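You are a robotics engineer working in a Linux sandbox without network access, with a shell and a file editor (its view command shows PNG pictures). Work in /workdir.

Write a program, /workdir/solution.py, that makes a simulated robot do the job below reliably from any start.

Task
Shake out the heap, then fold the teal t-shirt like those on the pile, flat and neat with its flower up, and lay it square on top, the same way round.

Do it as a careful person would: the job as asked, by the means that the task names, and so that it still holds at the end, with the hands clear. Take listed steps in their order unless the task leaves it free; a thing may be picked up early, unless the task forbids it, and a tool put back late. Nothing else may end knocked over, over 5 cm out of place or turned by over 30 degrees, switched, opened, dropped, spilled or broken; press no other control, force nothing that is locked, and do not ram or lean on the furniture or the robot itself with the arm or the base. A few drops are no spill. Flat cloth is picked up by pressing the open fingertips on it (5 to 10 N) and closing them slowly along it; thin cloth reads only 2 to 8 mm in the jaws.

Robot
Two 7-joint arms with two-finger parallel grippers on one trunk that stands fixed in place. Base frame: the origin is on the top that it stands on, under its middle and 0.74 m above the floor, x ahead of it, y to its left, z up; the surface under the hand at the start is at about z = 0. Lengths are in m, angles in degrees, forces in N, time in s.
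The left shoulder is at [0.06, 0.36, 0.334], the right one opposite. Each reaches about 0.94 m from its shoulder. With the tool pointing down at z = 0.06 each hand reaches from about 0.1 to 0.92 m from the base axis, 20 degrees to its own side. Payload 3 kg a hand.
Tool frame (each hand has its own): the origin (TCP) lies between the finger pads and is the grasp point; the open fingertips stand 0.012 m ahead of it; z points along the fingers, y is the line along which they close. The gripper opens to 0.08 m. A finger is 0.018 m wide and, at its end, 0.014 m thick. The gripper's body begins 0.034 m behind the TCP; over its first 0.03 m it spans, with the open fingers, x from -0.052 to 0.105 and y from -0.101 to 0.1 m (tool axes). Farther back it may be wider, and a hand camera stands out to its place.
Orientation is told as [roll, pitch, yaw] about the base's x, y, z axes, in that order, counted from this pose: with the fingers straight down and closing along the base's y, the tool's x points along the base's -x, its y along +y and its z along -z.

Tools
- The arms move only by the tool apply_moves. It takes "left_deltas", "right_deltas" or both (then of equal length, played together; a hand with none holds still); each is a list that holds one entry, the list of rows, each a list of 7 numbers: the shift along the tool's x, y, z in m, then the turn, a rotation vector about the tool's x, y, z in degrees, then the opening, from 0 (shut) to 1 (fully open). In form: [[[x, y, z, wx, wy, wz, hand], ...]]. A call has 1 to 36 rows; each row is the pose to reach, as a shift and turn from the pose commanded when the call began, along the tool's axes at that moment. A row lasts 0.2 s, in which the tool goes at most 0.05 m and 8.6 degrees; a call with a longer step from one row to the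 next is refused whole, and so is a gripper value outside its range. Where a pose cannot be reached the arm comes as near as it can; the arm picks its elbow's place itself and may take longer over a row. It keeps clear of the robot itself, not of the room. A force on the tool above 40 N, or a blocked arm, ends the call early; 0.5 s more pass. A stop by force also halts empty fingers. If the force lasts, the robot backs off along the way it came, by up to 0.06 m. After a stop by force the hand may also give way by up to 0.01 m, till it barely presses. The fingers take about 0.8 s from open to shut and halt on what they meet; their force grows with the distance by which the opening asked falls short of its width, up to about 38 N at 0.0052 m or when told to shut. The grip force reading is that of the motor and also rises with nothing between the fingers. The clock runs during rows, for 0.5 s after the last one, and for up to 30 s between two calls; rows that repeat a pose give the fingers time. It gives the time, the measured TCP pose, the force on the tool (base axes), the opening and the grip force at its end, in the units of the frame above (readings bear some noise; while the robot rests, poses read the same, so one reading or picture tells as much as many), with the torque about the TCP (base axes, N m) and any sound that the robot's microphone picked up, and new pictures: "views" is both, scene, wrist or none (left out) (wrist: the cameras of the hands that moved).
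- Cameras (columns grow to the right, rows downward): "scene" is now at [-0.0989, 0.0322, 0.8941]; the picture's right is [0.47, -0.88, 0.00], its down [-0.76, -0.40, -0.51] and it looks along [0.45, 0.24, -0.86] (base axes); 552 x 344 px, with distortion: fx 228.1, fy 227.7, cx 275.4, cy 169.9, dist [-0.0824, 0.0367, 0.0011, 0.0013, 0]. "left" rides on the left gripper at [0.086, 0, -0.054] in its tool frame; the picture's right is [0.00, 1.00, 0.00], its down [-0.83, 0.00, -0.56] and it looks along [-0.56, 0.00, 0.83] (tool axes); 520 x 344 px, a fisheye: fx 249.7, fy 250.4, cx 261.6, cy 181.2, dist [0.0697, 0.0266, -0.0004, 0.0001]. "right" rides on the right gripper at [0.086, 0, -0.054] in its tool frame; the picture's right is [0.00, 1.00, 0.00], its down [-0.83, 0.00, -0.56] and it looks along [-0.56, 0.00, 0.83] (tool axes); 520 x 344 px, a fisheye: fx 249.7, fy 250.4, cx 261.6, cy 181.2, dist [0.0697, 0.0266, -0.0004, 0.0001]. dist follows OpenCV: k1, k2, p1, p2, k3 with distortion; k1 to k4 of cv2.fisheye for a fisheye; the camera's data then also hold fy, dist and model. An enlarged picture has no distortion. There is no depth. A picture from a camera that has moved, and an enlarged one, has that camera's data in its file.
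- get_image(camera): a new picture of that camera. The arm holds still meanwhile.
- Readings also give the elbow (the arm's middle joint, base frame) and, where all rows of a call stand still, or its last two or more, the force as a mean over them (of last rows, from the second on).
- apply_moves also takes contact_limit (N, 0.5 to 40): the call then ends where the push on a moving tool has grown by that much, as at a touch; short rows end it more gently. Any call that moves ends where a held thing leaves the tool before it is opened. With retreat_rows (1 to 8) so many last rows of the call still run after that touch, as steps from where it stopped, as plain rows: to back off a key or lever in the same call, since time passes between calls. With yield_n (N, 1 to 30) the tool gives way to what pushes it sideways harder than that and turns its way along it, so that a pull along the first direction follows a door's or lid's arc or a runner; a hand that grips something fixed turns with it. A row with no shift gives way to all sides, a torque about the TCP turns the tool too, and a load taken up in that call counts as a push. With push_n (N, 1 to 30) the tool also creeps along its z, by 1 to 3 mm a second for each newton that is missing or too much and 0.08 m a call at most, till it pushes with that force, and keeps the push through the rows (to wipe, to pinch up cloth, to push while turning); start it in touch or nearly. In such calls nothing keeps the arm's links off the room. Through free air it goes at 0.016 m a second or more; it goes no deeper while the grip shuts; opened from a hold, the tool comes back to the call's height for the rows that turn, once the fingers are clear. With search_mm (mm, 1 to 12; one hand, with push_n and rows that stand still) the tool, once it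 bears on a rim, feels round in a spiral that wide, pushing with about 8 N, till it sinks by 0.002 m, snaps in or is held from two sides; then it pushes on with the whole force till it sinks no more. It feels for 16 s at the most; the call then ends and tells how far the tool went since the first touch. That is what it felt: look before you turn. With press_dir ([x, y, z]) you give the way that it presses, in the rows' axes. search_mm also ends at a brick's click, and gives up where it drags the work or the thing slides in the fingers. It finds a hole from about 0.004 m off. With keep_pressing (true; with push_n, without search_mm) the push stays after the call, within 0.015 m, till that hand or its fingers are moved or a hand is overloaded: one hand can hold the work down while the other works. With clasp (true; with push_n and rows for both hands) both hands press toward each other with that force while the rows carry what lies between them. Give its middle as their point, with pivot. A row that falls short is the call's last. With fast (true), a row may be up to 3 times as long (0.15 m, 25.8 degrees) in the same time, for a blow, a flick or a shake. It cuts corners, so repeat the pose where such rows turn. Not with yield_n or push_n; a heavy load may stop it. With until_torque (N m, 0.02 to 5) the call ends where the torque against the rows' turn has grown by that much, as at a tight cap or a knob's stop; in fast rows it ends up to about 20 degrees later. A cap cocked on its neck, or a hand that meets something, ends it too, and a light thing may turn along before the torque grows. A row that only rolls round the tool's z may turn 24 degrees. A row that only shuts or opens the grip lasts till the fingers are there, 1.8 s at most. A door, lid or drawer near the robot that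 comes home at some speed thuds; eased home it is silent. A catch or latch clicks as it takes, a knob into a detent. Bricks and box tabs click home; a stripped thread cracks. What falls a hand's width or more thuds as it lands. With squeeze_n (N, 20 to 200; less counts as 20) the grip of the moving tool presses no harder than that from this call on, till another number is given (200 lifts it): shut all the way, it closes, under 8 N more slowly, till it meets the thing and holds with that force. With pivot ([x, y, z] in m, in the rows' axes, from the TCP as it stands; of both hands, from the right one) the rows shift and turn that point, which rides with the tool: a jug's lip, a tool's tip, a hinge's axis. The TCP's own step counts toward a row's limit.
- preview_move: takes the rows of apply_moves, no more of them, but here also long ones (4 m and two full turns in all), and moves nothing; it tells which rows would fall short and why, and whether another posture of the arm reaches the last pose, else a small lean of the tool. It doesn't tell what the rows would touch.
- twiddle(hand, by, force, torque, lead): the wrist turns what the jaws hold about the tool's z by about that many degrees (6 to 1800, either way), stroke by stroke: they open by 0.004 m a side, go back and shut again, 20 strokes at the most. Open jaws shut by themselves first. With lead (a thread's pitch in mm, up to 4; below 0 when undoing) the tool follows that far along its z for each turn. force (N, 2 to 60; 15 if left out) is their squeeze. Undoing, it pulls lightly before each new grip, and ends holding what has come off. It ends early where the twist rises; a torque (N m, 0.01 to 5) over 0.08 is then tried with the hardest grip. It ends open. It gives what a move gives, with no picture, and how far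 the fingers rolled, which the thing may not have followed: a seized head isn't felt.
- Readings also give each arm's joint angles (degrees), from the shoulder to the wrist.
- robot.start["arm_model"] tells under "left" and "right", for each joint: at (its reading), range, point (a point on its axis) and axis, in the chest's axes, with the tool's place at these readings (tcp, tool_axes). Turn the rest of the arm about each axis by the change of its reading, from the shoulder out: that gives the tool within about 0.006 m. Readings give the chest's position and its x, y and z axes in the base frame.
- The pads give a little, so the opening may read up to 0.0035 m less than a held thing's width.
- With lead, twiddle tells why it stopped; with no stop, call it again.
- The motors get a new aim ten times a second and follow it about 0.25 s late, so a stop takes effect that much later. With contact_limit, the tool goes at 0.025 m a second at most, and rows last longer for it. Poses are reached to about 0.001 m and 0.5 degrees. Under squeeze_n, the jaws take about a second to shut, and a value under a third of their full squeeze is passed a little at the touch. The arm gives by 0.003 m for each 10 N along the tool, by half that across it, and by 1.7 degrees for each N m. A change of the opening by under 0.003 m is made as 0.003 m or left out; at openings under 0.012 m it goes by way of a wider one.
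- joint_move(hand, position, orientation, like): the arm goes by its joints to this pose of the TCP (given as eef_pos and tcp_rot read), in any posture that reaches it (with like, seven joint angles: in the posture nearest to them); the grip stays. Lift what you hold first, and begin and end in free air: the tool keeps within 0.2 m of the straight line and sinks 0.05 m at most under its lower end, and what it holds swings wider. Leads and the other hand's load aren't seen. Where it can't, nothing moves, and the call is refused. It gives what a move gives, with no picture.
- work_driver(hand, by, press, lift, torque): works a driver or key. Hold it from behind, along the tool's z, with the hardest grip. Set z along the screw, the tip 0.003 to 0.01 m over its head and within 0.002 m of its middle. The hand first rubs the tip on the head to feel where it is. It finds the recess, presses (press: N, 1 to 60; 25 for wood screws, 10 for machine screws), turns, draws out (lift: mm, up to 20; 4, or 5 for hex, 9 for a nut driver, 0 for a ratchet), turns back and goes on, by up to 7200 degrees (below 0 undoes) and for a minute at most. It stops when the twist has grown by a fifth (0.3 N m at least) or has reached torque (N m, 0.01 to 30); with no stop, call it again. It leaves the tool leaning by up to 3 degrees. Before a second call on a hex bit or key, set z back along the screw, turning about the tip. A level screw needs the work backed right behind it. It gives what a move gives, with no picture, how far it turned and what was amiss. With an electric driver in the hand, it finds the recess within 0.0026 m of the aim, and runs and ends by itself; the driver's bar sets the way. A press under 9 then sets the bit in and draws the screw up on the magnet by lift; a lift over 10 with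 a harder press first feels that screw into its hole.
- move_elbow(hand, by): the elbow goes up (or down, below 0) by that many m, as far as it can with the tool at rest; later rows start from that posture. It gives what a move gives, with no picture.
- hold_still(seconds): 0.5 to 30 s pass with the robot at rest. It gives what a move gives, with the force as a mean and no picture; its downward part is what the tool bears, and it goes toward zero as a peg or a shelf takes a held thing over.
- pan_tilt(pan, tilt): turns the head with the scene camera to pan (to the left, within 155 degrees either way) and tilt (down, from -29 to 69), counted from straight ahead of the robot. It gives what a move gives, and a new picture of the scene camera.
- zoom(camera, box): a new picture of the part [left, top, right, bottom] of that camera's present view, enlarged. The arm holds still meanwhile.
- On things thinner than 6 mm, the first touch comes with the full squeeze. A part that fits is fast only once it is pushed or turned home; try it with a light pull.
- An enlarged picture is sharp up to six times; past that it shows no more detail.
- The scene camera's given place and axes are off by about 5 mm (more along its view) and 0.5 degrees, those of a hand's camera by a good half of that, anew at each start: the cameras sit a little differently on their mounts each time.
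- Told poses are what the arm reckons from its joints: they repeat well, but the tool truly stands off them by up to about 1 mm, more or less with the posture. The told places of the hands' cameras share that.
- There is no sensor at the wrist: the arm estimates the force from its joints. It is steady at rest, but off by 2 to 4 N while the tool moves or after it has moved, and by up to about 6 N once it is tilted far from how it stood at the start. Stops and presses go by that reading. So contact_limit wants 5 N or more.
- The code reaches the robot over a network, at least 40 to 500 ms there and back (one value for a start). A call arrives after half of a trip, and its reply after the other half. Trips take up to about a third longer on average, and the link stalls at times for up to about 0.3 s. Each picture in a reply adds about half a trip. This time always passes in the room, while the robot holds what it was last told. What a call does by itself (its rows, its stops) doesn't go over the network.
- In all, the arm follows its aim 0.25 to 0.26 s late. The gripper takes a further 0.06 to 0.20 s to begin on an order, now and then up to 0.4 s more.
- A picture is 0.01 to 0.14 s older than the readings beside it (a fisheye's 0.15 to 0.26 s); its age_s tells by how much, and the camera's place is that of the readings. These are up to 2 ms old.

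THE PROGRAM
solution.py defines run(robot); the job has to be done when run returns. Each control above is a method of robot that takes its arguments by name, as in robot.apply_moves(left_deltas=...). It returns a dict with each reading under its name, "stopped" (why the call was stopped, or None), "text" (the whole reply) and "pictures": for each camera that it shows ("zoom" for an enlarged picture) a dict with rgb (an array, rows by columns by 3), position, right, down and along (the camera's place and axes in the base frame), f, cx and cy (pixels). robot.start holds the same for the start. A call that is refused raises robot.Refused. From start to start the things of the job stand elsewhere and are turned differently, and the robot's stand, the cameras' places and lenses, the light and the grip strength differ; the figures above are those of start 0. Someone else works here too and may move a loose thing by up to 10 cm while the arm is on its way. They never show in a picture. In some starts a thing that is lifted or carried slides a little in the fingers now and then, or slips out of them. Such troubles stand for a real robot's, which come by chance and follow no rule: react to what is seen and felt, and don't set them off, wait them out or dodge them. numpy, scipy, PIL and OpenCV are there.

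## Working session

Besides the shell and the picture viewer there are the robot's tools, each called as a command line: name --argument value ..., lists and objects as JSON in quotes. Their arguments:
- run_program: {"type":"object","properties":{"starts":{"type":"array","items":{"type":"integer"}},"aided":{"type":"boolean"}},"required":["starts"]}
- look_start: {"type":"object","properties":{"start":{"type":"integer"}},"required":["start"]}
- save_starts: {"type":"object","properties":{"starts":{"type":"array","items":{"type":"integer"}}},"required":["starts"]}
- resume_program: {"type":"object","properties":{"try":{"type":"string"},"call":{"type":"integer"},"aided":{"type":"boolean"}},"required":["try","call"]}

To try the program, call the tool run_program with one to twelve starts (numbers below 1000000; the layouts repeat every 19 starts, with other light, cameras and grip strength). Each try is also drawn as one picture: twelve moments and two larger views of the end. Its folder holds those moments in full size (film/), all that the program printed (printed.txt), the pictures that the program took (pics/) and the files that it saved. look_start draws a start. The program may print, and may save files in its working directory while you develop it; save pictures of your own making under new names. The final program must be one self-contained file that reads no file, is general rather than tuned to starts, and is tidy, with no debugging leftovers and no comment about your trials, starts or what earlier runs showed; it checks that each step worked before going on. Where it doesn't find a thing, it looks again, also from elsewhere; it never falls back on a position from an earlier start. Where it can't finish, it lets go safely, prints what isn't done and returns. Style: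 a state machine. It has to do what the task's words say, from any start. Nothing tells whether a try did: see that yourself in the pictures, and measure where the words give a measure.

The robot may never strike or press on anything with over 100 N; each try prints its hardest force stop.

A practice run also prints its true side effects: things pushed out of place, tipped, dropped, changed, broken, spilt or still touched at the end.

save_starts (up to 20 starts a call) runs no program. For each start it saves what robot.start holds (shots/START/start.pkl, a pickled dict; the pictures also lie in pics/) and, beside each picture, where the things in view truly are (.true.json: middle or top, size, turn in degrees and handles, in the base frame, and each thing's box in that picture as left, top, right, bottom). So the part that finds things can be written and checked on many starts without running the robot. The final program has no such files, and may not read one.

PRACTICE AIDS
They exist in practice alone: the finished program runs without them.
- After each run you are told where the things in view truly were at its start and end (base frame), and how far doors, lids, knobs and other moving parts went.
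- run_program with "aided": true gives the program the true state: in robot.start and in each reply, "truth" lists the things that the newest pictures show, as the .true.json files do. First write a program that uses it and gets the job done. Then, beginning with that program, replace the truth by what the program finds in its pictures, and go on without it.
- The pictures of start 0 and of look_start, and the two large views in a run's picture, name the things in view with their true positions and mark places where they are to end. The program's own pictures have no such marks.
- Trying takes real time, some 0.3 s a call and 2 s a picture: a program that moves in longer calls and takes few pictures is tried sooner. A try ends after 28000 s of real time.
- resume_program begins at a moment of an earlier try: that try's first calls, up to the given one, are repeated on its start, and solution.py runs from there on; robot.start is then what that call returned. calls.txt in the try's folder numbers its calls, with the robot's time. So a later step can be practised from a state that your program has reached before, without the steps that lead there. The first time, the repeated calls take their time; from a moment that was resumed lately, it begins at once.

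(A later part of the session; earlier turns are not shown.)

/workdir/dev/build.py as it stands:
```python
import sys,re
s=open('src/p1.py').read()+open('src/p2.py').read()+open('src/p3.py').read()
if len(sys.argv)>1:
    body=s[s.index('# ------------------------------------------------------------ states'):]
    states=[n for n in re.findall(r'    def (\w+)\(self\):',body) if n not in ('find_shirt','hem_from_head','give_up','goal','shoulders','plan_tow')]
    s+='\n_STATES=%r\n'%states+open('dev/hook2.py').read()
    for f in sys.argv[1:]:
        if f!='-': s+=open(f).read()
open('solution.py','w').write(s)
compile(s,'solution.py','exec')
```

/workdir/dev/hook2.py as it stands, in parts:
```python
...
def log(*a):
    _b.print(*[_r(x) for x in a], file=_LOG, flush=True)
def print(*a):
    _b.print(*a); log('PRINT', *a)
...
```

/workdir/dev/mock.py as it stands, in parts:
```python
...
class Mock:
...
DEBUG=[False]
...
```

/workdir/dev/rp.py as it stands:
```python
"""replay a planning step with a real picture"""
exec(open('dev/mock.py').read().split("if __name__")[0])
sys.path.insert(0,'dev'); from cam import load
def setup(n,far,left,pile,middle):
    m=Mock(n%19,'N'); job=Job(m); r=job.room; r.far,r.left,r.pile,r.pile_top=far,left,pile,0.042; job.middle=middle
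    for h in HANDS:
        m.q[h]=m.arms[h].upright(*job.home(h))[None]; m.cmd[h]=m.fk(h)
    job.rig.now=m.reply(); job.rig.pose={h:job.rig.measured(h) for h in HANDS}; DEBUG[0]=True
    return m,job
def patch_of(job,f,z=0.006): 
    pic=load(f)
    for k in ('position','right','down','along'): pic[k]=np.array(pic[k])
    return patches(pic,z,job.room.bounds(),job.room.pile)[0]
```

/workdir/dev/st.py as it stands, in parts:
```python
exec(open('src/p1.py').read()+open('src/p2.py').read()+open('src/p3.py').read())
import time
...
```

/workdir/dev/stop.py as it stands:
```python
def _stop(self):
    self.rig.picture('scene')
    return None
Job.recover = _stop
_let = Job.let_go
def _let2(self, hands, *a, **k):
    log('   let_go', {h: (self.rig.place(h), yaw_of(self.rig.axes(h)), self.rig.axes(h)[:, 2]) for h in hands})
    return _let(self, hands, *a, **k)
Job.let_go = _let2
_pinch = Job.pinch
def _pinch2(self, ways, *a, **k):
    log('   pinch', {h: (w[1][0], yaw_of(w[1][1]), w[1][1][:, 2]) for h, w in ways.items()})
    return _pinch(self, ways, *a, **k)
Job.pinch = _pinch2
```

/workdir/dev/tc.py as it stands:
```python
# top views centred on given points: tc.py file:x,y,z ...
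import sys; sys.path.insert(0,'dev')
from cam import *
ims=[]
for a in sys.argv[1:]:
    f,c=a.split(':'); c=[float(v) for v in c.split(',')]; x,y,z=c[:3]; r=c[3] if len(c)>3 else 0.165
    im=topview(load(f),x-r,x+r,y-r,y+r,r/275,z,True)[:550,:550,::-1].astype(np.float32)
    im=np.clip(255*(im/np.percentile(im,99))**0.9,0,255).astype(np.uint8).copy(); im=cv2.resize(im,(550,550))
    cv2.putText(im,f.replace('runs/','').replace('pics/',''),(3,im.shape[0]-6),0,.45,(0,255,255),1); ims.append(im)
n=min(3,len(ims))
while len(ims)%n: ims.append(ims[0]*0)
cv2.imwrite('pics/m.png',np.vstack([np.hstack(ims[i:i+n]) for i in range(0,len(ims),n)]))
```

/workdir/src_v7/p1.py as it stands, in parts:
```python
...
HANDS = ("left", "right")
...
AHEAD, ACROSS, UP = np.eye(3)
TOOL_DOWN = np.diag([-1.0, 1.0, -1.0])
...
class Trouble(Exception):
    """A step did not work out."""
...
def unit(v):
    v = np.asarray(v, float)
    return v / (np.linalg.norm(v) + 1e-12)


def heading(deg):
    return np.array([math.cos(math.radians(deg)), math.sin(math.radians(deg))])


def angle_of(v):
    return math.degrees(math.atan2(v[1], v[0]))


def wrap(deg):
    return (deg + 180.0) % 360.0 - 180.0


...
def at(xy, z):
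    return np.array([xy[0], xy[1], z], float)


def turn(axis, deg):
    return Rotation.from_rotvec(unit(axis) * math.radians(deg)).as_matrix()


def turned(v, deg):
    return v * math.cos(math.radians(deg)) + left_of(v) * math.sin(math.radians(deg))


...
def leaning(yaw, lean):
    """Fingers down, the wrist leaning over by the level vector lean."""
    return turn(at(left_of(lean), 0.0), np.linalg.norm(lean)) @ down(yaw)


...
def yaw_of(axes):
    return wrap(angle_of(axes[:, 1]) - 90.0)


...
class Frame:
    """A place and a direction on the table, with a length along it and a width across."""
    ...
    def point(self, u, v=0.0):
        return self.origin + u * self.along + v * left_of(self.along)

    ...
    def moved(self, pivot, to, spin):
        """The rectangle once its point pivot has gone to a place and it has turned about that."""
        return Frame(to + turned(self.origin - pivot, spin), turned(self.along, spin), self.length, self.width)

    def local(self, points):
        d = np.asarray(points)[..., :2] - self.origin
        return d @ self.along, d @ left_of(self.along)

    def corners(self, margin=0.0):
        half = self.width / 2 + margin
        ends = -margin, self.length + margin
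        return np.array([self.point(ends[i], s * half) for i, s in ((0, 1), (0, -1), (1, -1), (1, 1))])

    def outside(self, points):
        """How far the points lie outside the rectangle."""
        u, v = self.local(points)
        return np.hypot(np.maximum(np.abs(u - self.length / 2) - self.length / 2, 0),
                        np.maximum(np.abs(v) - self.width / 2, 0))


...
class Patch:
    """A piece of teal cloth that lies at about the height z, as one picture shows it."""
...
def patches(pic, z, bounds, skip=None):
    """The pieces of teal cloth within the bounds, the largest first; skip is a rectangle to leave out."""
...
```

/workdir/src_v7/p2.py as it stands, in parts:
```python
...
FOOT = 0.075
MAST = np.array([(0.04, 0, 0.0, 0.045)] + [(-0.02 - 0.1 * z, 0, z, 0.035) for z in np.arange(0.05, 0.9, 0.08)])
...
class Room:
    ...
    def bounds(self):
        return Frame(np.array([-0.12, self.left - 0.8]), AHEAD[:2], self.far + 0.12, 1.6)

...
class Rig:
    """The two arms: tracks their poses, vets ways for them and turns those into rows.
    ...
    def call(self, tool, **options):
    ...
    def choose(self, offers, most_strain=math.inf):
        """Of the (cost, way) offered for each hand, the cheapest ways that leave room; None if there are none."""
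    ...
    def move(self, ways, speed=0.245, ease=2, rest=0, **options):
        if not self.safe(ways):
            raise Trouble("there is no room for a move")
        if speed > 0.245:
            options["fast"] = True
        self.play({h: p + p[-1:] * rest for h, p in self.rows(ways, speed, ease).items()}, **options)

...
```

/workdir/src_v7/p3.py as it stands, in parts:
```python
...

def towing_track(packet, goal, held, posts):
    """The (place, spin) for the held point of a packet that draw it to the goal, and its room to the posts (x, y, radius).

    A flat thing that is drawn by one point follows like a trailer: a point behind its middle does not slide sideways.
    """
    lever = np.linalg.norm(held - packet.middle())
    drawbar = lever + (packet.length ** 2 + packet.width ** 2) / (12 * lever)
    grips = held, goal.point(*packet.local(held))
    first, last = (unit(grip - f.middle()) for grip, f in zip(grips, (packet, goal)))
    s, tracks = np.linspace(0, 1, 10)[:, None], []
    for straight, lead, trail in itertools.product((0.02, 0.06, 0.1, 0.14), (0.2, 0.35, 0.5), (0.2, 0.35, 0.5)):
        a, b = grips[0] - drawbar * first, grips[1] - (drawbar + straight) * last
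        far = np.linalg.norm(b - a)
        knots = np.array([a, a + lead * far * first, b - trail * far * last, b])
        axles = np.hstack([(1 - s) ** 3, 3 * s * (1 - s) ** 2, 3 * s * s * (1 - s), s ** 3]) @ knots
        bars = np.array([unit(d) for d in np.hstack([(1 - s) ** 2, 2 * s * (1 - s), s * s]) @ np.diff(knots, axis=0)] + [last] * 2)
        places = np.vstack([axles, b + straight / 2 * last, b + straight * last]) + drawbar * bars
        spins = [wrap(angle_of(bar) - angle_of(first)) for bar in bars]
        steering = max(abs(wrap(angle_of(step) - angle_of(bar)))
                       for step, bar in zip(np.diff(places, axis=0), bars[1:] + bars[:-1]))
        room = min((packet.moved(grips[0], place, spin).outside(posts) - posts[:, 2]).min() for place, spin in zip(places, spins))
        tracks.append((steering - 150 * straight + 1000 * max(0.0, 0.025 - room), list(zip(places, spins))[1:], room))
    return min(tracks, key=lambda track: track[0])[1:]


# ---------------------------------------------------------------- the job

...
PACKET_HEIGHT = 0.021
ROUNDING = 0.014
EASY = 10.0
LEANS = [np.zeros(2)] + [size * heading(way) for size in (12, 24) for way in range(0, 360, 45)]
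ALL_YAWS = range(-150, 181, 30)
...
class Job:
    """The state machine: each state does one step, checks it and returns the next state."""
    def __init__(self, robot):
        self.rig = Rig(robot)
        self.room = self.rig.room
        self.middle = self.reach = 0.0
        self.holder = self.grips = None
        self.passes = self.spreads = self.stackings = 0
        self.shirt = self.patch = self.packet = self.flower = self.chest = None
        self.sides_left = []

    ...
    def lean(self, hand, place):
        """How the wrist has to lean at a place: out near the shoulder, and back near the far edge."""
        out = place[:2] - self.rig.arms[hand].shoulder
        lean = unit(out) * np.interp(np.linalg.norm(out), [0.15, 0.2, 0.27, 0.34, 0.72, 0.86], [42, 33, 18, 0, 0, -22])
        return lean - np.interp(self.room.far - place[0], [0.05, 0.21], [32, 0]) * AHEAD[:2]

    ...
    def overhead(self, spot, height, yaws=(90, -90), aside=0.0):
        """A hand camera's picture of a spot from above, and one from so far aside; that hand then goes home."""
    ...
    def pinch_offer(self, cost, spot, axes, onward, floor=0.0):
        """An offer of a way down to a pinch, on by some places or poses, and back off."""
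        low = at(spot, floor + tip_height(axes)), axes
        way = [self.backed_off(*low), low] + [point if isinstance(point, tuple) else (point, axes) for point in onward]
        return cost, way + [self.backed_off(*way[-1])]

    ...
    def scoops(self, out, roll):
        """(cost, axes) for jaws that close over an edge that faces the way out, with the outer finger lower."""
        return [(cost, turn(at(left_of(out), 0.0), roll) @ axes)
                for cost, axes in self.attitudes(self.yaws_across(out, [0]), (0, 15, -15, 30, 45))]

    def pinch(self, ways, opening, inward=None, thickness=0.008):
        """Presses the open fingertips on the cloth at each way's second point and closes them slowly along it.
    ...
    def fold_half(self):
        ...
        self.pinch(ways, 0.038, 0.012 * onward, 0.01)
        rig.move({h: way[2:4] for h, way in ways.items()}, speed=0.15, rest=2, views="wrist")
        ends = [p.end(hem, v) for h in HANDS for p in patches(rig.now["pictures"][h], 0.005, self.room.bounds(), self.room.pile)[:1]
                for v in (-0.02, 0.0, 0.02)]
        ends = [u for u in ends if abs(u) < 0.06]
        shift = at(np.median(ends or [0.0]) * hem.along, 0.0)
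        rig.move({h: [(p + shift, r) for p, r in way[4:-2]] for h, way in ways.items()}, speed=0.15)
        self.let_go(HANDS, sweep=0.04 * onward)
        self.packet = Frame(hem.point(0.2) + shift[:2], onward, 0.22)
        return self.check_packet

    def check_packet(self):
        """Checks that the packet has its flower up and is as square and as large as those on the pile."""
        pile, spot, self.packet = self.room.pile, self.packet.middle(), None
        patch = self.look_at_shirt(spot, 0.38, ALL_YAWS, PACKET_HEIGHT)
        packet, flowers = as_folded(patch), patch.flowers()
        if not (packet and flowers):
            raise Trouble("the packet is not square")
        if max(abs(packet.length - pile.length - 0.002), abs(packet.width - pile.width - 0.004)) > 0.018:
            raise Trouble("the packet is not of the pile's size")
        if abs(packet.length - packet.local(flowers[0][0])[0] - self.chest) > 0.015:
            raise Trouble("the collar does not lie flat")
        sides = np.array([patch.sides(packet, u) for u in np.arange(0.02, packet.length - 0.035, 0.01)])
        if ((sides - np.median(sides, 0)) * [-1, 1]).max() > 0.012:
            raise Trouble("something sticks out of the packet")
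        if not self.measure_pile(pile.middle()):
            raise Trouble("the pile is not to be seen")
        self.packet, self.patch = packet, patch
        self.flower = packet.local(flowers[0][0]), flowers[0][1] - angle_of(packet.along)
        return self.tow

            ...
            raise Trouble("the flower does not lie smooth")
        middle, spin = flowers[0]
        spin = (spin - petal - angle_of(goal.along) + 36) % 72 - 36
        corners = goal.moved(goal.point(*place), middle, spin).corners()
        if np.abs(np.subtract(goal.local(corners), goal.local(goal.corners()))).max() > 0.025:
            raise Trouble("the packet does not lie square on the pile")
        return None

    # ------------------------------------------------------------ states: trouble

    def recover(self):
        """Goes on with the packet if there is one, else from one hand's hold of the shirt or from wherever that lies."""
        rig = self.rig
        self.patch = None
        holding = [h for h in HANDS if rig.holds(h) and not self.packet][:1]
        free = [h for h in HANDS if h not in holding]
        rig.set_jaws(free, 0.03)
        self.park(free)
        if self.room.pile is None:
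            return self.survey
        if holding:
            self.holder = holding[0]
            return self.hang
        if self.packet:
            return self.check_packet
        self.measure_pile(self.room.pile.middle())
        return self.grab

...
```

View /workdir/pics/m.png

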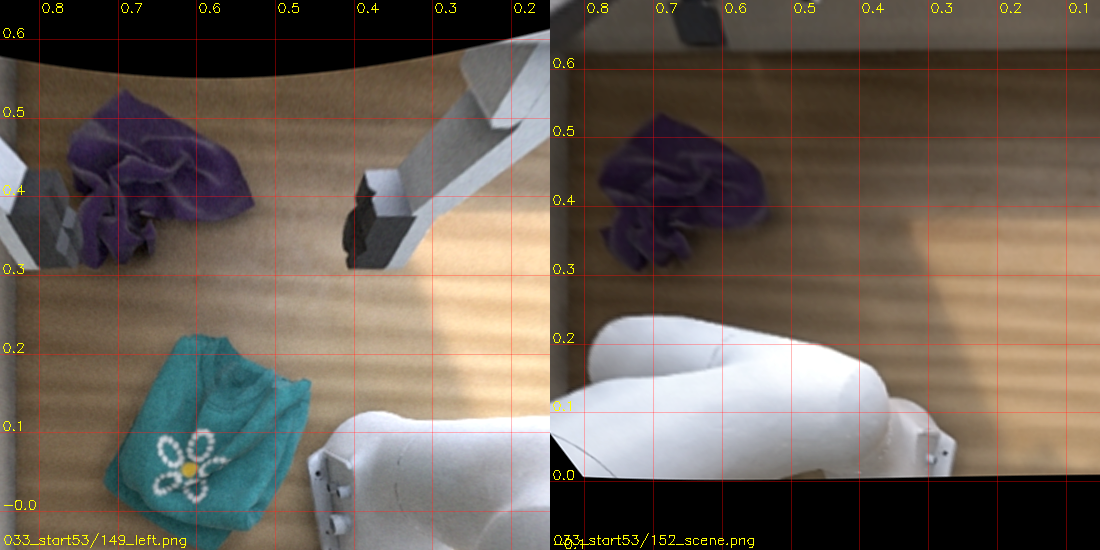

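```bash
cd /workdir && python3 - <<'EOF'
s=open('src/p3.py').read()
a=s.index('def towing_track'); b=s.index('# ---------------------------------------------------------------- the job')
s=s[:a]+'''def drawbar(packet, held):
    """A packet follows its held point like a trailer: the step to that point from the one that does not slide sideways."""
    lever = held - packet.point(0.45 * packet.length)
    return lever * (1 + (packet.length ** 2 + packet.width ** 2) / (12 * lever @ lever))


def straight_track(packet, held, to):
    """The (place, spin) for the held point of a packet that is drawn straight to a place, and how far that is off its bar."""
    bar, step = drawbar(packet, held), to - held
    steering, lengths = wrap(angle_of(step) - angle_of(bar)), np.linalg.norm(step) / np.linalg.norm(bar)
    lags = {s: 2 * math.atan(math.tan(math.radians(steering) / 2) * math.exp(-s * lengths)) for s in (0.5, 1.0)}
    return [(held + s * step, steering - math.degrees(lag)) for s, lag in lags.items()], abs(steering)


def towing_track(packet, held, goal, posts):
    """The (place, spin) for the held point of a packet that draw it to the goal, and its room to the posts (x, y, radius)."""
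    to = goal.point(*packet.local(held))
    first, last = unit(drawbar(packet, held)), unit(drawbar(goal, to))
    reach, s, tracks = np.linalg.norm(drawbar(goal, to)), np.linspace(0, 1, 10)[:, None], []
    for straight, lead, trail in itertools.product((0.02, 0.06, 0.1, 0.14), (0.2, 0.35, 0.5), (0.2, 0.35, 0.5)):
        a, b = held - reach * first, to - (reach + straight) * last
        far = np.linalg.norm(b - a)
        knots = np.array([a, a + lead * far * first, b - trail * far * last, b])
        axles = np.hstack([(1 - s) ** 3, 3 * s * (1 - s) ** 2, 3 * s * s * (1 - s), s ** 3]) @ knots
        bars = np.array([unit(d) for d in np.hstack([(1 - s) ** 2, 2 * s * (1 - s), s * s]) @ np.diff(knots, axis=0)] + [last] * 2)
        places = np.vstack([axles, b + straight / 2 * last, b + straight * last]) + reach * bars
        spins = [wrap(angle_of(bar) - angle_of(first)) for bar in bars]
        steering = max(abs(wrap(angle_of(step) - angle_of(bar)))
                       for step, bar in zip(np.diff(places, axis=0), bars[1:] + bars[:-1]))
        room = min((packet.moved(held, place, spin).outside(posts) - posts[:, 2]).min() for place, spin in zip(places, spins))
        tracks.append((steering - 150 * straight + 1000 * max(0.0, 0.025 - room), list(zip(places, spins))[1:], room))
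    return min(tracks, key=lambda track: track[0])[1:]


'''+s[b:]
s=s.replace('''        self.passes = self.spreads = self.stackings = 0
        self.shirt = self.patch = self.packet = self.flower = self.chest = None
''','''        self.passes = self.spreads = self.nudges = self.stackings = 0
        self.shirt = self.patch = self.chest = None
        self.packet = self.flower = self.ears = self.goal = None
''')
s=s.replace('''        if abs(packet.length - packet.local(flowers[0][0])[0] - self.chest) > 0.015:''','''        if abs(packet.length - packet.local(flowers[0][0])[0] - self.chest + 0.008) > 0.022:''')
a=s.index('        self.packet, self.patch = packet, patch\n'); b=s.index('    # ------------------------------------------------------------ states: trouble')
s=s[:a]+'''        pile, (us, vs) = self.room.pile, packet.local(patch.edge)
        self.packet, self.nudges = packet, 0
        self.flower = packet.local(flowers[0][0]), flowers[0][1] - angle_of(packet.along)
        self.ears = {side: np.array([us, vs])[:, np.argmax(side * vs - us)] for side in (1, -1)}
        middle = pile.middle() + PILE_CREEP * unit(pile.middle() - packet.middle())
        self.goal = packet.moved(packet.middle(), middle, wrap(angle_of(pile.along) - angle_of(packet.along)))
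        return self.tow

    # ------------------------------------------------------------ states: stacking

    def ear(self, packet, side):
        """The point by which the jaws hold a corner of the fold, and the way from there into the packet."""
        bite = turned(packet.along, -45 * side)
        return packet.point(*self.ears[side]) + 0.011 * bite, bite

    def misfit(self, packet):
        """How far any corner of the packet is from its place, along or across the pile."""
        return np.abs(np.subtract(self.goal.local(packet.corners()), self.goal.local(self.goal.corners()))).max()

    def drawing_way(self, side, track):
        """A hand and its way to pinch a corner of the fold and to draw it along a track; None if there is no room."""
        room, top, (held, bite) = self.room, self.room.pile_top, self.ear(self.packet, side)
        floor = top - 0.004 if room.pile.outside(held) < 0.01 else 0.0
        heights = [np.interp(room.pile.outside(p), [0.03, 0.12], [top + 0.04, 0.03]) for p, _ in track[:-1]] + [top + 0.032]
        for hand in sorted(HANDS, key=lambda h: np.linalg.norm(track[-1][0] - self.rig.arms[h].shoulder)):
            offers = []
            for skew, share, twist in itertools.product((0, 20, -20, 40, -40), (0.0, 0.5, 1.0), (0, 25, -25)):
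                spot = held + 0.006 * turned(bite, skew)
                for cost, axes in self.scoops(-turned(bite, skew), 8):
                    onward = [at(spot, floor + 0.028)] + [
                        (at(place, z), leaning(0.0, share * self.lean(hand, place)) @ TOOL_DOWN @ turn(UP, spin + twist * k / len(track)) @ axes)
                        for k, ((place, spin), z) in enumerate(zip(track, heights))]
                    offers.append(self.pinch_offer(cost + 0.3 * abs(skew) + 0.8 * abs(twist) + 10 * share, spot, axes, onward, floor + 0.004))
            for clearance in (0.022, 0.01, 0.0):
                room.pile_top = top + clearance
                ways = self.rig.choose({hand: offers})
                room.pile_top = top
                if ways:
                    return hand, ways[hand]
        return None

    def draw(self, side, track):
        """Draws the packet along a track by a corner of its fold; tells whether there was room for that."""
        rig, packet, (held, bite) = self.rig, self.packet, self.ear(self.packet, side)
        hand, way = self.drawing_way(side, track) or (None, None)
        if hand is None:
            return False
        self.pinch({hand: way}, 0.045, 0.018 * bite, 0.016)
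        try:
            rig.move({hand: way[2:-1]}, speed=0.16)
        finally:
            place, spin = min([(held, 0.0)] + track, key=lambda point: np.linalg.norm(point[0] - rig.place(hand)[:2]))
            self.packet = packet.moved(held, place, spin)
        self.let_go([hand], 0.04)
        return True

    def tow(self):
        """Draws the packet onto the pile by the corner of its fold that points there.

        Where the robot's feet are in the way, it stops short by as much as a pull on the other corner will make good.
        """
        packet, goal = self.packet, self.goal
        side = int(np.sign(packet.local(goal.middle())[1]))
        posts = np.array([at(arm.shoulder, FOOT) for arm in self.rig.arms.values()] + [MAST[0, [0, 1, 3]]])
        pull = unit(drawbar(goal, self.ear(goal, -side)[0]))
        for short in (0.0, 0.05, 0.075, 0.1, 0.125):
            stage = goal.moved(goal.origin, goal.origin - short * pull, 0.0)
            track, room = towing_track(packet, self.ear(packet, side)[0], stage, posts)
            if room > -0.005 and self.draw(side, track):
                return self.check_stack
        raise Trouble("there is no room to bring the packet to the pile")

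    def check_stack(self):
        """Finds the packet on the pile by its flower, and checks that it lies square with nothing sticking out."""
        packet, top, (place, petal) = self.packet, self.room.pile_top, self.flower
        self.packet, expected = None, packet.point(*place)
        pic = self.overhead(at(expected, top), 0.38, ALL_YAWS)[0]
        stack = min(patches(pic, top + 0.01, self.room.bounds()), key=lambda p: np.linalg.norm(p.centre - expected))
        flowers = [f for f in Patch(pic, stack.outline, top + PACKET_HEIGHT).flowers() if np.linalg.norm(f[0] - expected) < 0.05]
        if not flowers:
            raise Trouble("the flower does not lie smooth")
        middle, spin = flowers[0]
        packet = packet.moved(expected, middle, (spin - petal - angle_of(packet.along) + 36) % 72 - 36)
        if self.nudges < 3 and self.pulls(packet):
            self.packet = packet
            return self.nudge
        if self.misfit(packet) > 0.03 or self.goal.outside(stack.edge).max() > 0.03:
            self.stackings += 1
            raise Trouble("the packet does not lie square on the pile")
        return None

    def pulls(self, packet):
        """The (side, track) of the straight pulls that would bring the packet clearly nearer to its place, the best first."""
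        found = []
        for side in (1, -1):
            held = self.ear(packet, side)[0]
            track, steering = straight_track(packet, held, self.ear(self.goal, side)[0])
            left = self.misfit(packet.moved(held, *track[-1]))
            if steering < 55 and self.misfit(packet) > max(0.02, left + 0.008):
                found.append((left, side, track))
        return [pull[1:] for pull in sorted(found)]

    def nudge(self):
        """Pulls the packet the rest of its way."""
        self.nudges += 1
        for side, track in self.pulls(self.packet):
            if self.draw(side, track):
                break
        return self.check_stack

'''+s[b:]
s=s.replace('''        if self.packet:
            return self.check_packet
''','''        if self.packet:
            return self.check_stack if self.goal and self.room.pile.outside(self.packet.corners()).min() < 0.02 else self.check_packet
''')
s=s.replace('ROUNDING = 0.014\n','ROUNDING = 0.014\nPILE_CREEP = 0.007\n')
s=s.replace('''        self.packet = Frame(hem.point(0.2) + shift[:2], onward, 0.22)
''','''        self.packet, self.goal = Frame(hem.point(0.2) + shift[:2], onward, 0.22), None
''')
open('src/p3.py','w').write(s)
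EOF
cat > dev/fzt.py <<'EOF'
"""fuzz the tow"""
exec(open('dev/rp.py').read())
def trial(seed):
    g=np.random.default_rng(seed); n=seed%19; m=Mock(n,'N'); J=float(sys.argv[3])
    pile=m.pile.moved(m.pile.middle(),m.pile.middle()+J*g.uniform(-.03,.03,2),J*g.uniform(-10,10))
    pile=Frame(pile.point(-0.005),pile.along,0.222,0.182)
    m,job=setup(n,m.far+g.uniform(-.005,.005),m.left,pile,min(0,pile.corners()[:,1].min()-.215)); DEBUG[0]=V
    x=np.clip(job.room.far-0.085,.57,.68)-0.27+g.uniform(-0.015,0.025)
    p=job.packet=Frame(np.array([x,job.middle+g.uniform(-.02,.02)]),heading(g.uniform(-2,6)),0.222,0.188)
    job.ears={s:np.array([0.006,s*0.086]) for s in (1,-1)}
    job.goal=p.moved(p.middle(),pile.middle()+PILE_CREEP*unit(pile.middle()-p.middle()),wrap(angle_of(pile.along)-angle_of(p.along)))
    m.worst={}; m.state='tow'; out=[]; orig=job.let_go
    def let_go(hands,*a,**k):
        out.append([(h,np.round(job.rig.place(h),2).tolist(),round(yaw_of(job.rig.axes(h))),round(math.degrees(math.acos(min(1,-job.rig.axes(h)[2,2]))))) for h in hands]); orig(hands,*a,**k)
    job.let_go=let_go; t=time.time()
    try:
        job.tow(); mis=[job.misfit(job.packet)]
        if mis[0]<0.01: job.packet=job.packet.moved(job.ear(job.packet,1)[0],job.ear(job.packet,1)[0]+g.uniform(-.005,.005,2),7); mis.append(job.misfit(job.packet))
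        if job.pulls(job.packet): job.nudge(); mis.append(job.misfit(job.packet))
        print(seed,n,'ok',np.round(mis,3),out,{k:round(float(min(w[k] for w in m.worst.values())),3) for k in ('own','wall','gnd')},'cpu %.1f'%(time.time()-t))
    except Trouble as e: print(seed,n,'TROUBLE',e,pile.middle().round(3),round(angle_of(pile.along)),out)
V=len(sys.argv)>4
if __name__=='__main__':
  for seed in range(int(sys.argv[1]),int(sys.argv[2])): trial(seed)
EOF
nproc; (python3 dev/fzt.py 0 10 0 & python3 dev/fzt.py 10 19 0; wait) | sort -n
```

```text
2
0 0 ok [0.037 0.   ] [[('left', [0.13, 0.69, 0.07], 8, 17)], [('left', [0.04, 0.52, 0.07], 78, 46)]] {'own': 0.058, 'wall': 0.025, 'gnd': 0.023} cpu 3.0
1 1 ok [0.    0.027 0.027] [[('left', [0.17, 0.62, 0.07], 33, 31)]] {'own': 0.102, 'wall': 0.061, 'gnd': 0.035} cpu 5.4
2 2 ok [0.    0.025 0.025] [[('left', [0.12, 0.59, 0.07], 51, 31)]] {'own': 0.086, 'wall': 0.056, 'gnd': 0.041} cpu 6.3
3 3 ok [0.    0.028 0.014] [[('left', [0.1, 0.66, 0.07], 15, 21)], [('left', [0.07, 0.5, 0.07], 89, 46)]] {'own': 0.032, 'wall': 0.049, 'gnd': 0.023} cpu 3.0
4 4 ok [0.037 0.   ] [[('left', [0.08, 0.69, 0.07], -5, 31)], [('left', [0.01, 0.51, 0.07], 85, 46)]] {'own': 0.047, 'wall': 0.031, 'gnd': 0.023} cpu 3.0
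5 5 ok [0.    0.023] [[('left', [0.14, 0.61, 0.07], 42, 27)]] {'own': 0.122, 'wall': 0.05, 'gnd': 0.049} cpu 1.9
6 6 ok [0.    0.028 0.013] [[('left', [0.1, 0.26, 0.07], -100, 52)], [('left', [0.08, 0.11, 0.07], -49, 31)]] {'own': 0.026, 'wall': 0.053, 'gnd': 0.016} cpu 3.0
7 7 ok [0.    0.028 0.008] [[('left', [0.08, 0.2, 0.07], -77, 46)], [('left', [0.13, 0.05, 0.07], -24, 17)]] {'own': 0.056, 'wall': 0.049, 'gnd': 0.027} cpu 2.2
8 8 ok [0.    0.023] [[('left', [0.08, 0.64, 0.07], 30, 23)]] {'own': 0.111, 'wall': 0.038, 'gnd': 0.045} cpu 1.9
9 9 ok [0.    0.026 0.003] [[('left', [0.15, 0.3, 0.07], -10, 65)], [('left', [0.1, 0.15, 0.07], -61, 31)]] {'own': 0.03, 'wall': 0.032, 'gnd': 0.011} cpu 3.6
10 10 ok [0.    0.027 0.007] [[('left', [0.15, 0.26, 0.07], -93, 46)], [('left', [0.09, 0.11, 0.07], -44, 31)]] {'own': 0.042, 'wall': 0.053, 'gnd': 0.031} cpu 2.4
11 11 ok [0.    0.031 0.031] [[('left', [0.16, 0.62, 0.07], 38, 31)]] {'own': 0.104, 'wall': 0.052, 'gnd': 0.041} cpu 6.1
12 12 ok [0.    0.031 0.016] [[('left', [0.14, 0.24, 0.07], -90, 48)], [('left', [0.15, 0.09, 0.07], -35, 17)]] {'own': 0.041, 'wall': 0.053, 'gnd': 0.03} cpu 2.1
13 13 ok [0.    0.03  0.017] [[('left', [0.09, 0.65, 0.07], 20, 22)], [('left', [0.08, 0.5, 0.07], 95, 46)]] {'own': 0.026, 'wall': 0.044, 'gnd': 0.023} cpu 4.3
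14 14 ok [0.    0.026 0.008] [[('left', [0.14, 0.24, 0.07], -97, 47)], [('left', [0.13, 0.08, 0.07], -44, 17)]] {'own': 0.046, 'wall': 0.053, 'gnd': 0.031} cpu 2.2
15 15 ok [0.093 0.   ] [[('left', [0.18, 0.72, 0.07], -26, 31)], [('left', [-0.02, 0.56, 0.07], 84, 31)]] {'own': 0.074, 'wall': 0.032, 'gnd': 0.02} cpu 2.3
16 16 ok [0.    0.025] [[('left', [0.13, 0.22, 0.07], -102, 46)]] {'own': 0.059, 'wall': 0.053, 'gnd': 0.031} cpu 1.3
17 17 ok [0.    0.029 0.011] [[('left', [0.07, 0.67, 0.07], 17, 46)], [('left', [0.05, 0.51, 0.07], 90, 46)]] {'own': 0.022, 'wall': 0.033, 'gnd': 0.023} cpu 3.6
18 18 ok [0.    0.027 0.009] [[('left', [0.18, 0.62, 0.07], 29, 37)], [('left', [0.13, 0.47, 0.07], 82, 64)]] {'own': 0.036, 'wall': 0.036, 'gnd': 0.01} cpu 3.1
```

```bash
cd /workdir && cat > dev/trace.py <<'EOF'
_let = Job.let_go
def _let2(self, hands, *a, **k):
    log('   let_go', {h: (self.rig.place(h), yaw_of(self.rig.axes(h)), self.rig.axes(h)[:, 2]) for h in hands})
    return _let(self, hands, *a, **k)
Job.let_go = _let2
_pinch = Job.pinch
def _pinch2(self, ways, *a, **k):
    log('   pinch', {h: (w[1][0], yaw_of(w[1][1]), w[1][1][:, 2]) for h, w in ways.items()})
    return _pinch(self, ways, *a, **k)
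Job.pinch = _pinch2
_pulls = Job.pulls
def _pulls2(self, packet):
    r = _pulls(self, packet)
    log('   goal', self.goal, 'packet', packet, 'spin %.1f' % wrap(angle_of(packet.along) - angle_of(self.goal.along)), 'misfit', self.misfit(packet), 'pulls', r)
    return r
Job.pulls = _pulls2
_pic = Rig.picture
def _pic2(self, camera):
    r = self.call('get_image', camera=camera)
    t = [(t['centre'], t['yaw']) for t in r.get('truth') or [] if 'yaw' in t]
    if t: log('   PILE', t)
    return r['pictures'][camera]
Rig.picture = _pic2
EOF
cat > dev/rs.py <<'EOF'
_init = Job.__init__
def _init2(self, robot):
    robot.start.setdefault('arm_model', _MODEL)
    _init(self, robot)
Job.__init__ = _init2
_SET = {53: (0.645, 0.845, (0.007, 0.631), -30, 0.0, (0.323, -0.016)),
        42: (0.645, 0.845, (0.010, 0.585), -10, 0.0, (0.32, -0.01)),
        50: (0.745, 0.545, (0.136, 0.157), 7, -0.149, (0.391, -0.141)),
        40: (0.745, 0.845, (0.121, 0.505), 7, 0.0, (0.386, -0.018)),
        47: (0.745, 0.545, (0.147, 0.232), -16, -0.13, (0.394, -0.115))}
def _setup(self):
    r = self.room
    r.far, r.left, o, a, self.middle, p = _SET[_WHICH]
    r.pile, r.pile_top, self.chest = Frame(np.array(o), heading(a), 0.222, 0.182), 0.042, 0.153
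    self.packet = Frame(np.array(p), AHEAD[:2], 0.22)
    return self.check_packet
Job.survey = _setup
EOF
cat > dev/rs.sh <<'EOF'
echo "_WHICH=$1" > /tmp/which.py
python3 dev/build.py dev/model.py /tmp/which.py dev/rs.py dev/stop.py dev/trace.py $2
EOF
sed -i "s/'give_up','goal','shoulders','plan_tow'/'give_up','shoulders'/" dev/build.py; head -c 300 dev/model.py; echo; sed -i '/^_let = /,$d' dev/stop.py; cat dev/stop.py; sh dev/rs.sh 53
```

```text
_MODEL={'left': {'at': [-14.09, -29.87, -1.03, 146.25, -0.49, 63.62, -14.73], 'range': [[-164.0, 164.0], [-99.0, 99.0], [-164.0, 164.0], [6.0, 174.0], [-164.0, 164.0], [-33.0, 179.0], [-209.0, 119.0]], 'point': [[0.06, 0.36, 0.0], [0.06, 0.36, 0.0], [-0.0926, 0.3217, 0.2741], [-0.0236, 0.3405, 0.31
def _stop(self):
    self.rig.picture('scene')
    return None
Job.recover = _stop
```

resume_program --try "033_start53" --call 103 --aided true

```text
start 53: the program ran to its end; ended at 274 s after 26 calls; force stops 0; side effects: none; picture: runs/034_start53/film.png
truly, at the start (base frame, m): teal t-shirt middle [0.106, 0.091, 0.032], its own corners (two of the hem, then the upper outer ends) [[0.185, 0.095, 0.001], [0.113, 0.086, 0.001], [0.057, 0.189, 0.001], [0.161, 0.014, 0.001]], the middle of its top edge [0.022, 0.113, 0.005], 21% lying open; purple cloth middle [0.418, 0.683, 0.016], its own corners [[0.383, 0.795, 0.001], [0.329, 0.661, 0.013], [0.391, 0.526, 0.022], [0.528, 0.707, 0.001]], 37% lying open
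truly, at the end (base frame, m): teal t-shirt middle [0.078, 0.603, 0.054], its own corners (two of the hem, then the upper outer ends) [[0.176, 0.59, 0.051], [0.097, 0.532, 0.056], [0.069, 0.576, 0.06], [0.116, 0.616, 0.05]], the middle of its top edge [0.173, 0.546, 0.043], 27% lying open; window handle middle [0.679, -0.094, 0.587], turned to 0.0 degrees (shut 0.0, open 90.0)
truly, parts that move: window handle turns from 0 (shut) to 90 (open) degrees: 0 at the start, 0 to 0 on the way, 0 at the end
The shirt lies folded on the pile.
```

```bash
cd /workdir; cut -c1-300 runs/034_start53/log.txt; ls runs/034_start53/pics | tail
```

```text
STATE check_packet after call 0 wall 700
#1 apply n=8 t=221.6 w=702 | r 0.463 0.035 0.296 F 0.5 -1.9 -1.4 w 0.0801 q 25 20 24 97 -12 88 -8
#2 TRUE {"corners":[[0.315,0.066,0.012],[0.347,-0.102,0.015],[0.537,-0.082,0.014],[0.531,0.081,0.013]],"top_z":0.044,"own_corners":[[0.5,0.029,0.009],[0.479,-0.052,0.017],[0.433,-0.035,0.023],[0.437,0.014,0.008]],"lies_open":0.27,"neck":[0.532,-0.002,0.002]}
#3 apply n=7 t=224.7 w=706 | r 0.420 -0.361 0.360 F -1.7 -0.9 -0.6 w 0.0801 q -0 -35 0 148 -0 67 0
   as_folded Frame([0.322, -0.017] 5deg 0.224x0.180) [0.398, -0.005] 45.863 0.035
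#4 apply n=7 t=226.9 w=708 | l 0.156 0.606 0.286 F 0.6 0.3 0.8 w 0.0801 q -30 -42 -29 157 -26 84 -11
#5 TRUE {"corners":[[0.315,0.066,0.012],[0.347,-0.102,0.015],[0.537,-0.082,0.014],[0.531,0.081,0.013]],"top_z":0.044,"own_corners":[[0.5,0.029,0.009],[0.479,-0.052,0.017],[0.433,-0.035,0.023],[0.437,0.014,0.008]],"lies_open":0.27,"neck":[0.532,-0.002,0.002]}
   PILE [[[0.107, 0.573, 0.031], -121.0], [[0.115, 0.576, 0.01], -123.0]]
#6 apply n=6 t=229.1 w=711 | l 0.421 0.340 0.360 F 0.2 1.6 1.4 w 0.0801 q 3 -35 0 148 0 67 3
   as_folded Frame([0.011, 0.634] -31deg 0.220x0.183) [0.069, 0.597] 42.037 0.037
   as_folded Frame([0.011, 0.634] -31deg 0.220x0.183) [0.069, 0.597] 42.037 0.037
STATE tow after call 6 wall 711
   pinch {'left': [[0.327, 0.055, 0.019], 10.006, [-0.232, -0.177, -0.957]]}
#7 apply n=6 t=232.4 w=715 | l 0.343 0.067 0.085 F -0.8 0.4 1.3 w 0.0451 q 23 10 20 151 31 26 23
#8 apply n=3 t=233.7 w=718 | l 0.331 0.058 0.034 F 1.3 -1.1 0.6 w 0.0451 q 24 20 22 149 34 17 20
#9 apply n=12 t=236.7 w=735 | l 0.331 0.038 0.022 F 1.0 2.7 4.8 w 0.0063 q 26 24 21 147 33 16 23
#10 apply n=24 t=242.2 w=771 | l 0.151 0.731 0.074 F -1.3 0.1 0.5 w 0.0053 q -39 11 -33 154 -25 25 -76
   let_go {'left': [[0.151, 0.73, 0.074], -26.268, [-0.292, -0.006, -0.957]]}
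#11 apply n=1 t=243.4 w=779 | l 0.151 0.730 0.074 F -2.0 0.7 1.5 w 0.0403 q -39 11 -33 154 -26 25 -75
#12 apply n=3 t=244.7 w=781 | l 0.172 0.730 0.141 F -0.2 1.3 -0.5 w 0.0403 q -36 -3 -33 153 -28 39 -73
#13 apply n=8 t=247.2 w=783 | l 0.420 0.339 0.359 F 0.1 -0.4 0.9 w 0.0801 q -8 -35 10 148 6 68 -2
STATE check_stack after call 13 wall 783
#14 apply n=7 t=249.4 w=785 | l 0.222 0.604 0.340 F 0.6 0.1 1.0 w 0.0801 q -24 -47 -17 156 -32 82 -56
#15 TRUE {"corners":[[0.115,0.588,0.049],[0.287,0.549,0.021],[0.336,0.703,0.011],[0.131,0.751,0.015]],"top_z":0.089,"own_corners":[[0.292,0.649,0.009],[0.251,0.59,0.038],[0.22,0.629,0.052],[0.229,0.66,0.009]],"lies_open":0.25,"neck":[0.311,0.622,0.002]}
   PILE [[[0.107, 0.573, 0.031], -121.0], [[0.115, 0.576, 0.01], -123.0]]
#16 apply n=6 t=252.2 w=788 | l 0.421 0.340 0.359 F 0.7 -0.7 -0.4 w 0.0801 q -8 -35 10 148 6 68 -2
   goal Frame([0.006, 0.641] -31deg 0.224x0.180) packet Frame([0.113, 0.671] -8deg 0.224x0.180) spin 23.3 misfit 0.176 pulls [[-1, [[[0.058, 0.574], -9.329], [[-0.013, 0.559], -15.612]]]]
STATE nudge after call 16 wall 788
   goal Frame([0.006, 0.641] -31deg 0.224x0.180) packet Frame([0.113, 0.671] -8deg 0.224x0.180) spin 23.3 misfit 0.176 pulls [[-1, [[[0.058, 0.574], -9.329], [[-0.013, 0.559], -15.612]]]]
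   pinch {'left': [[0.134, 0.587, 0.058], 87.039, [0.095, -0.506, -0.858]]}
#17 apply n=8 t=255.2 w=791 | l 0.127 0.623 0.118 F -0.5 -0.5 0.0 w 0.0451 q -50 -4 -32 159 9 54 -3
#18 apply n=3 t=256.4 w=795 | l 0.132 0.598 0.074 F -0.9 0.2 2.1 w 0.0451 q -48 3 -30 163 18 46 -9
#19 apply n=12 t=260.0 w=816 | l 0.151 0.592 0.066 F -3.9 0.6 6.5 w 0.0080 q -46 4 -28 163 22 44 -9
#20 apply n=7 t=262.0 w=832 | l -0.013 0.559 0.073 F -0.5 -1.7 1.7 w 0.0073 q -62 -2 -44 169 -17 43 -20
   let_go {'left': [[-0.013, 0.559, 0.074], 71.428, [-0.045, -0.512, -0.858]]}
#21 apply n=1 t=263.2 w=838 | l -0.013 0.559 0.073 F -0.3 -1.7 1.8 w 0.0395 q -62 -2 -44 169 -17 43 -20
#22 apply n=3 t=264.6 w=845 | l -0.010 0.595 0.133 F -1.4 -2.3 2.1 w 0.0395 q -62 -14 -42 163 -20 59 -17
#23 apply n=10 t=267.3 w=849 | l 0.419 0.337 0.359 F 0.4 -1.4 0.1 w 0.0794 q -8 -36 10 148 6 67 -2
STATE check_stack after call 23 wall 849
#24 apply n=8 t=270.4 w=851 | l 0.127 0.617 0.338 F 1.3 -1.1 0.6 w 0.0794 q -32 -52 -24 157 -34 91 -40
#25 TRUE {"corners":[[-0.035,0.564,0.081],[0.118,0.47,0.049],[0.217,0.63,0.061],[0.041,0.722,0.042]],"top_z":0.087,"own_corners":[[0.176,0.59,0.051],[0.097,0.532,0.056],[0.069,0.576,0.06],[0.116,0.616,0.05]],"lies_open":0.27,"neck":[0.173,0.546,0.043]}
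   PILE [[[0.106, 0.572, 0.031], -120.0], [[0.115, 0.576, 0.01], -123.0]]
#26 apply n=7 t=273.6 w=855 | l 0.419 0.338 0.359 F 0.1 0.2 0.9 w 0.0794 q -7 -36 9 148 6 68 -2
   goal Frame([0.006, 0.641] -31deg 0.224x0.180) packet Frame([-0.014, 0.648] -29deg 0.224x0.180) spin 2.3 misfit 0.024 pulls []
PRINT The shirt lies folded on the pile.
134_right.json
134_right.png
138_left.json
138_left.png
149_left.json
149_left.png
161_left.json
161_left.png
```

View /workdir/runs/034_start53/film.png

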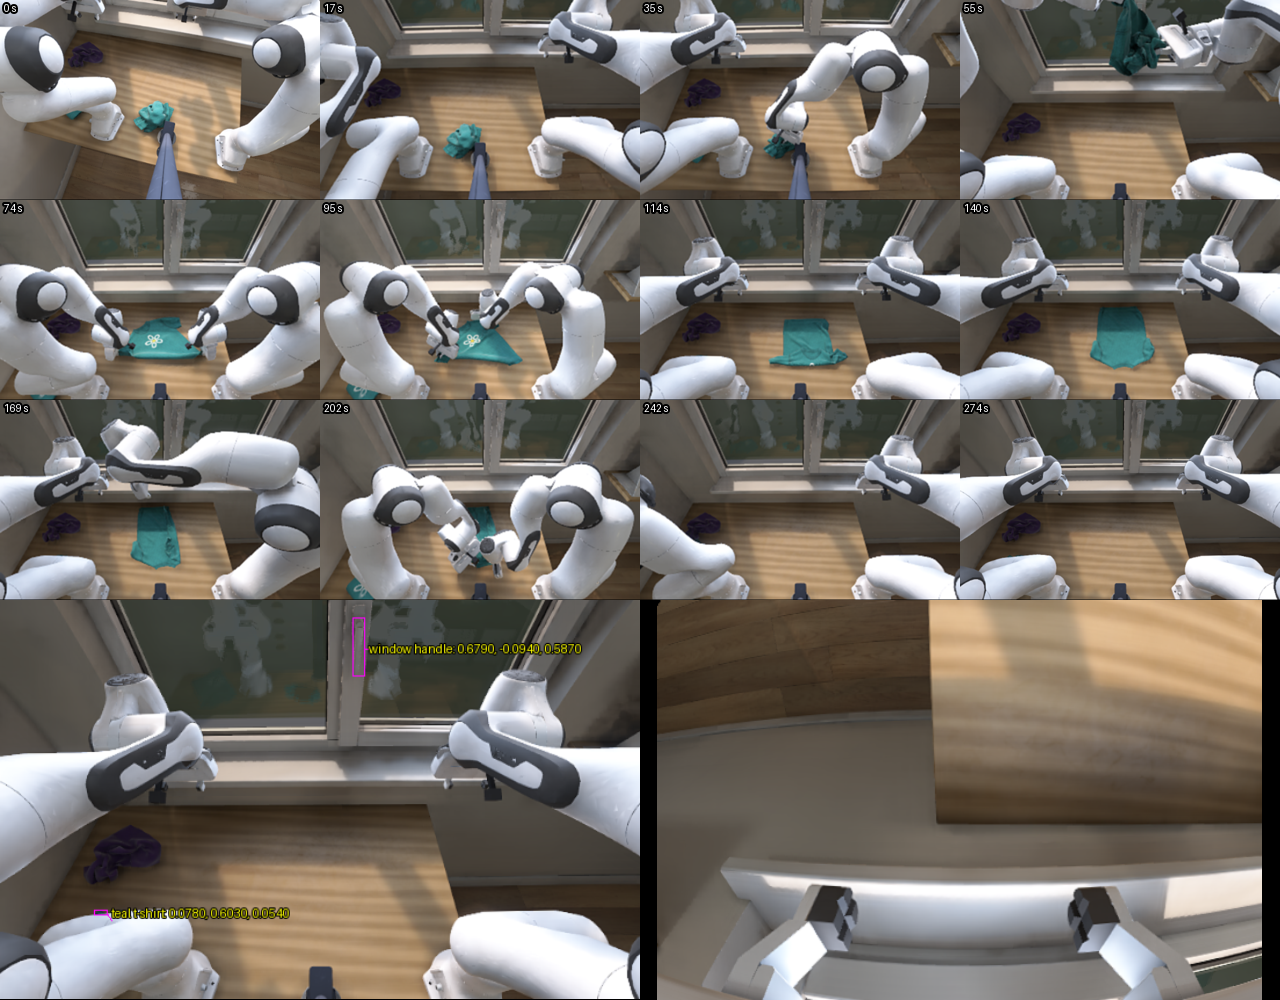

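```bash
cd /workdir && R=runs/034_start53/pics; python3 dev/tc.py $R/134_right.png:0.43,0,0.02 $R/149_left.png:0.18,0.62,0.05,0.22 $R/161_left.png:0.107,0.573,0.055,0.2
```

```text
(no output)
```

View /workdir/pics/m.png

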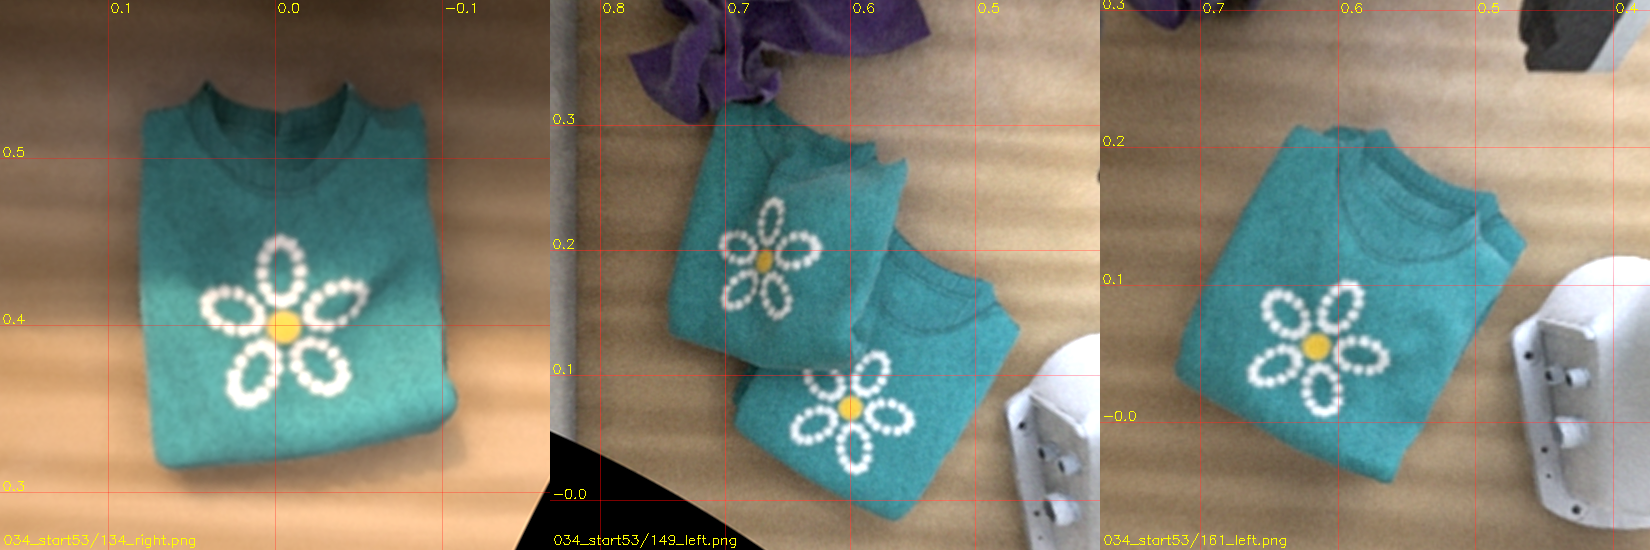

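```bash
cd /workdir && python3 - <<'EOF'
s=open('src/p3.py').read()
s=s.replace('PILE_CREEP = 0.007\n','')
s=s.replace('''        middle = pile.middle() + PILE_CREEP * unit(pile.middle() - packet.middle())
        self.goal = packet.moved(packet.middle(), middle, wrap(angle_of(pile.along) - angle_of(packet.along)))
''','''        self.goal = Frame(pile.point((pile.length - packet.length) / 2 + 0.005), pile.along, packet.length, packet.width)
''')
open('src/p3.py','w').write(s)
s=open('dev/fzt.py').read()
s=s.replace('pile.middle()+PILE_CREEP*unit(pile.middle()-p.middle())','pile.middle()+0.005*pile.along')
open('dev/fzt.py','w').write(s)
EOF
for r in 033_start42:105 033_start50:134 031_start40:98 031_start47:149; do grep -E "^ *${r#*:}\b" runs/${r%:*}/calls.txt | cut -c1-100; done; grep -A8 "STATE check_packet" runs/033_start42/log.txt | cut -c1-200; grep as_folded runs/033_start42/log.txt | head -3
```

```text
105 223.3 s apply_moves
134 340.3 s apply_moves
98 232.2 s joint_move
149 367.6 s apply_moves
STATE check_packet after call 105 wall 1335
#106 apply n=7 t=225.4 w=1338 | r 0.453 0.029 0.296 F -1.0 -1.4 0.2 w 0.0800 q 10 19 38 100 -5 86 20
#107 TRUE {"corners":[[0.317,0.091,0.027],[0.311,-0.086,0.014],[0.528,-0.08,0.02],[0.521,0.092,0.014]],"top_z":0.036,"own_corners":[[0.499,0.033,0.01],[0.495,-0.036,0.012],[0.428,-0.048,0.016],[0.424,
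#108 apply n=7 t=228.5 w=1343 | r 0.420 -0.358 0.360 F -1.1 -1.0 1.0 w 0.0800 q -13 -36 12 148 7 68 -6
   as_folded Frame([0.316, 0.005] -1deg 0.221x0.189) [0.394, -0.005] 41.57 0.037
PRINT check_packet: the collar does not lie flat
#109 TRUE {"corners":[[0.317,0.091,0.027],[0.311,-0.086,0.014],[0.528,-0.08,0.02],[0.521,0.092,0.014]],"top_z":0.036,"own_corners":[[0.499,0.033,0.01],[0.495,-0.036,0.012],[0.428,-0.048,0.016],[0.424,
DEV STOP
PRINT The shirt lies folded on the pile.
   as_folded None None 0.0 0.03
   as_folded Frame([0.001, 0.588] -9deg 0.232x0.187) [0.068, 0.579] 45.201 0.039
   as_folded Frame([0.001, 0.588] -9deg 0.232x0.187) [0.068, 0.579] 45.201 0.039
```

```bash
cd /workdir && python3 - <<'EOF'
s=open('dev/rs.py').read()
s=s.replace("_SET[_WHICH]","_SET[min(_TT, key=lambda k: abs(_TT[k] - self.rig.now['t']))]").replace("def _setup","_TT = {53: 218.6, 42: 223.3, 50: 340.3, 40: 232.2, 47: 367.6}\ndef _setup")
open('dev/rs.py','w').write(s)
EOF
grep -E "^ *103\b" runs/033_start53/calls.txt; sh dev/rs.sh 0
```

```text
103 218.4 s apply_moves
```

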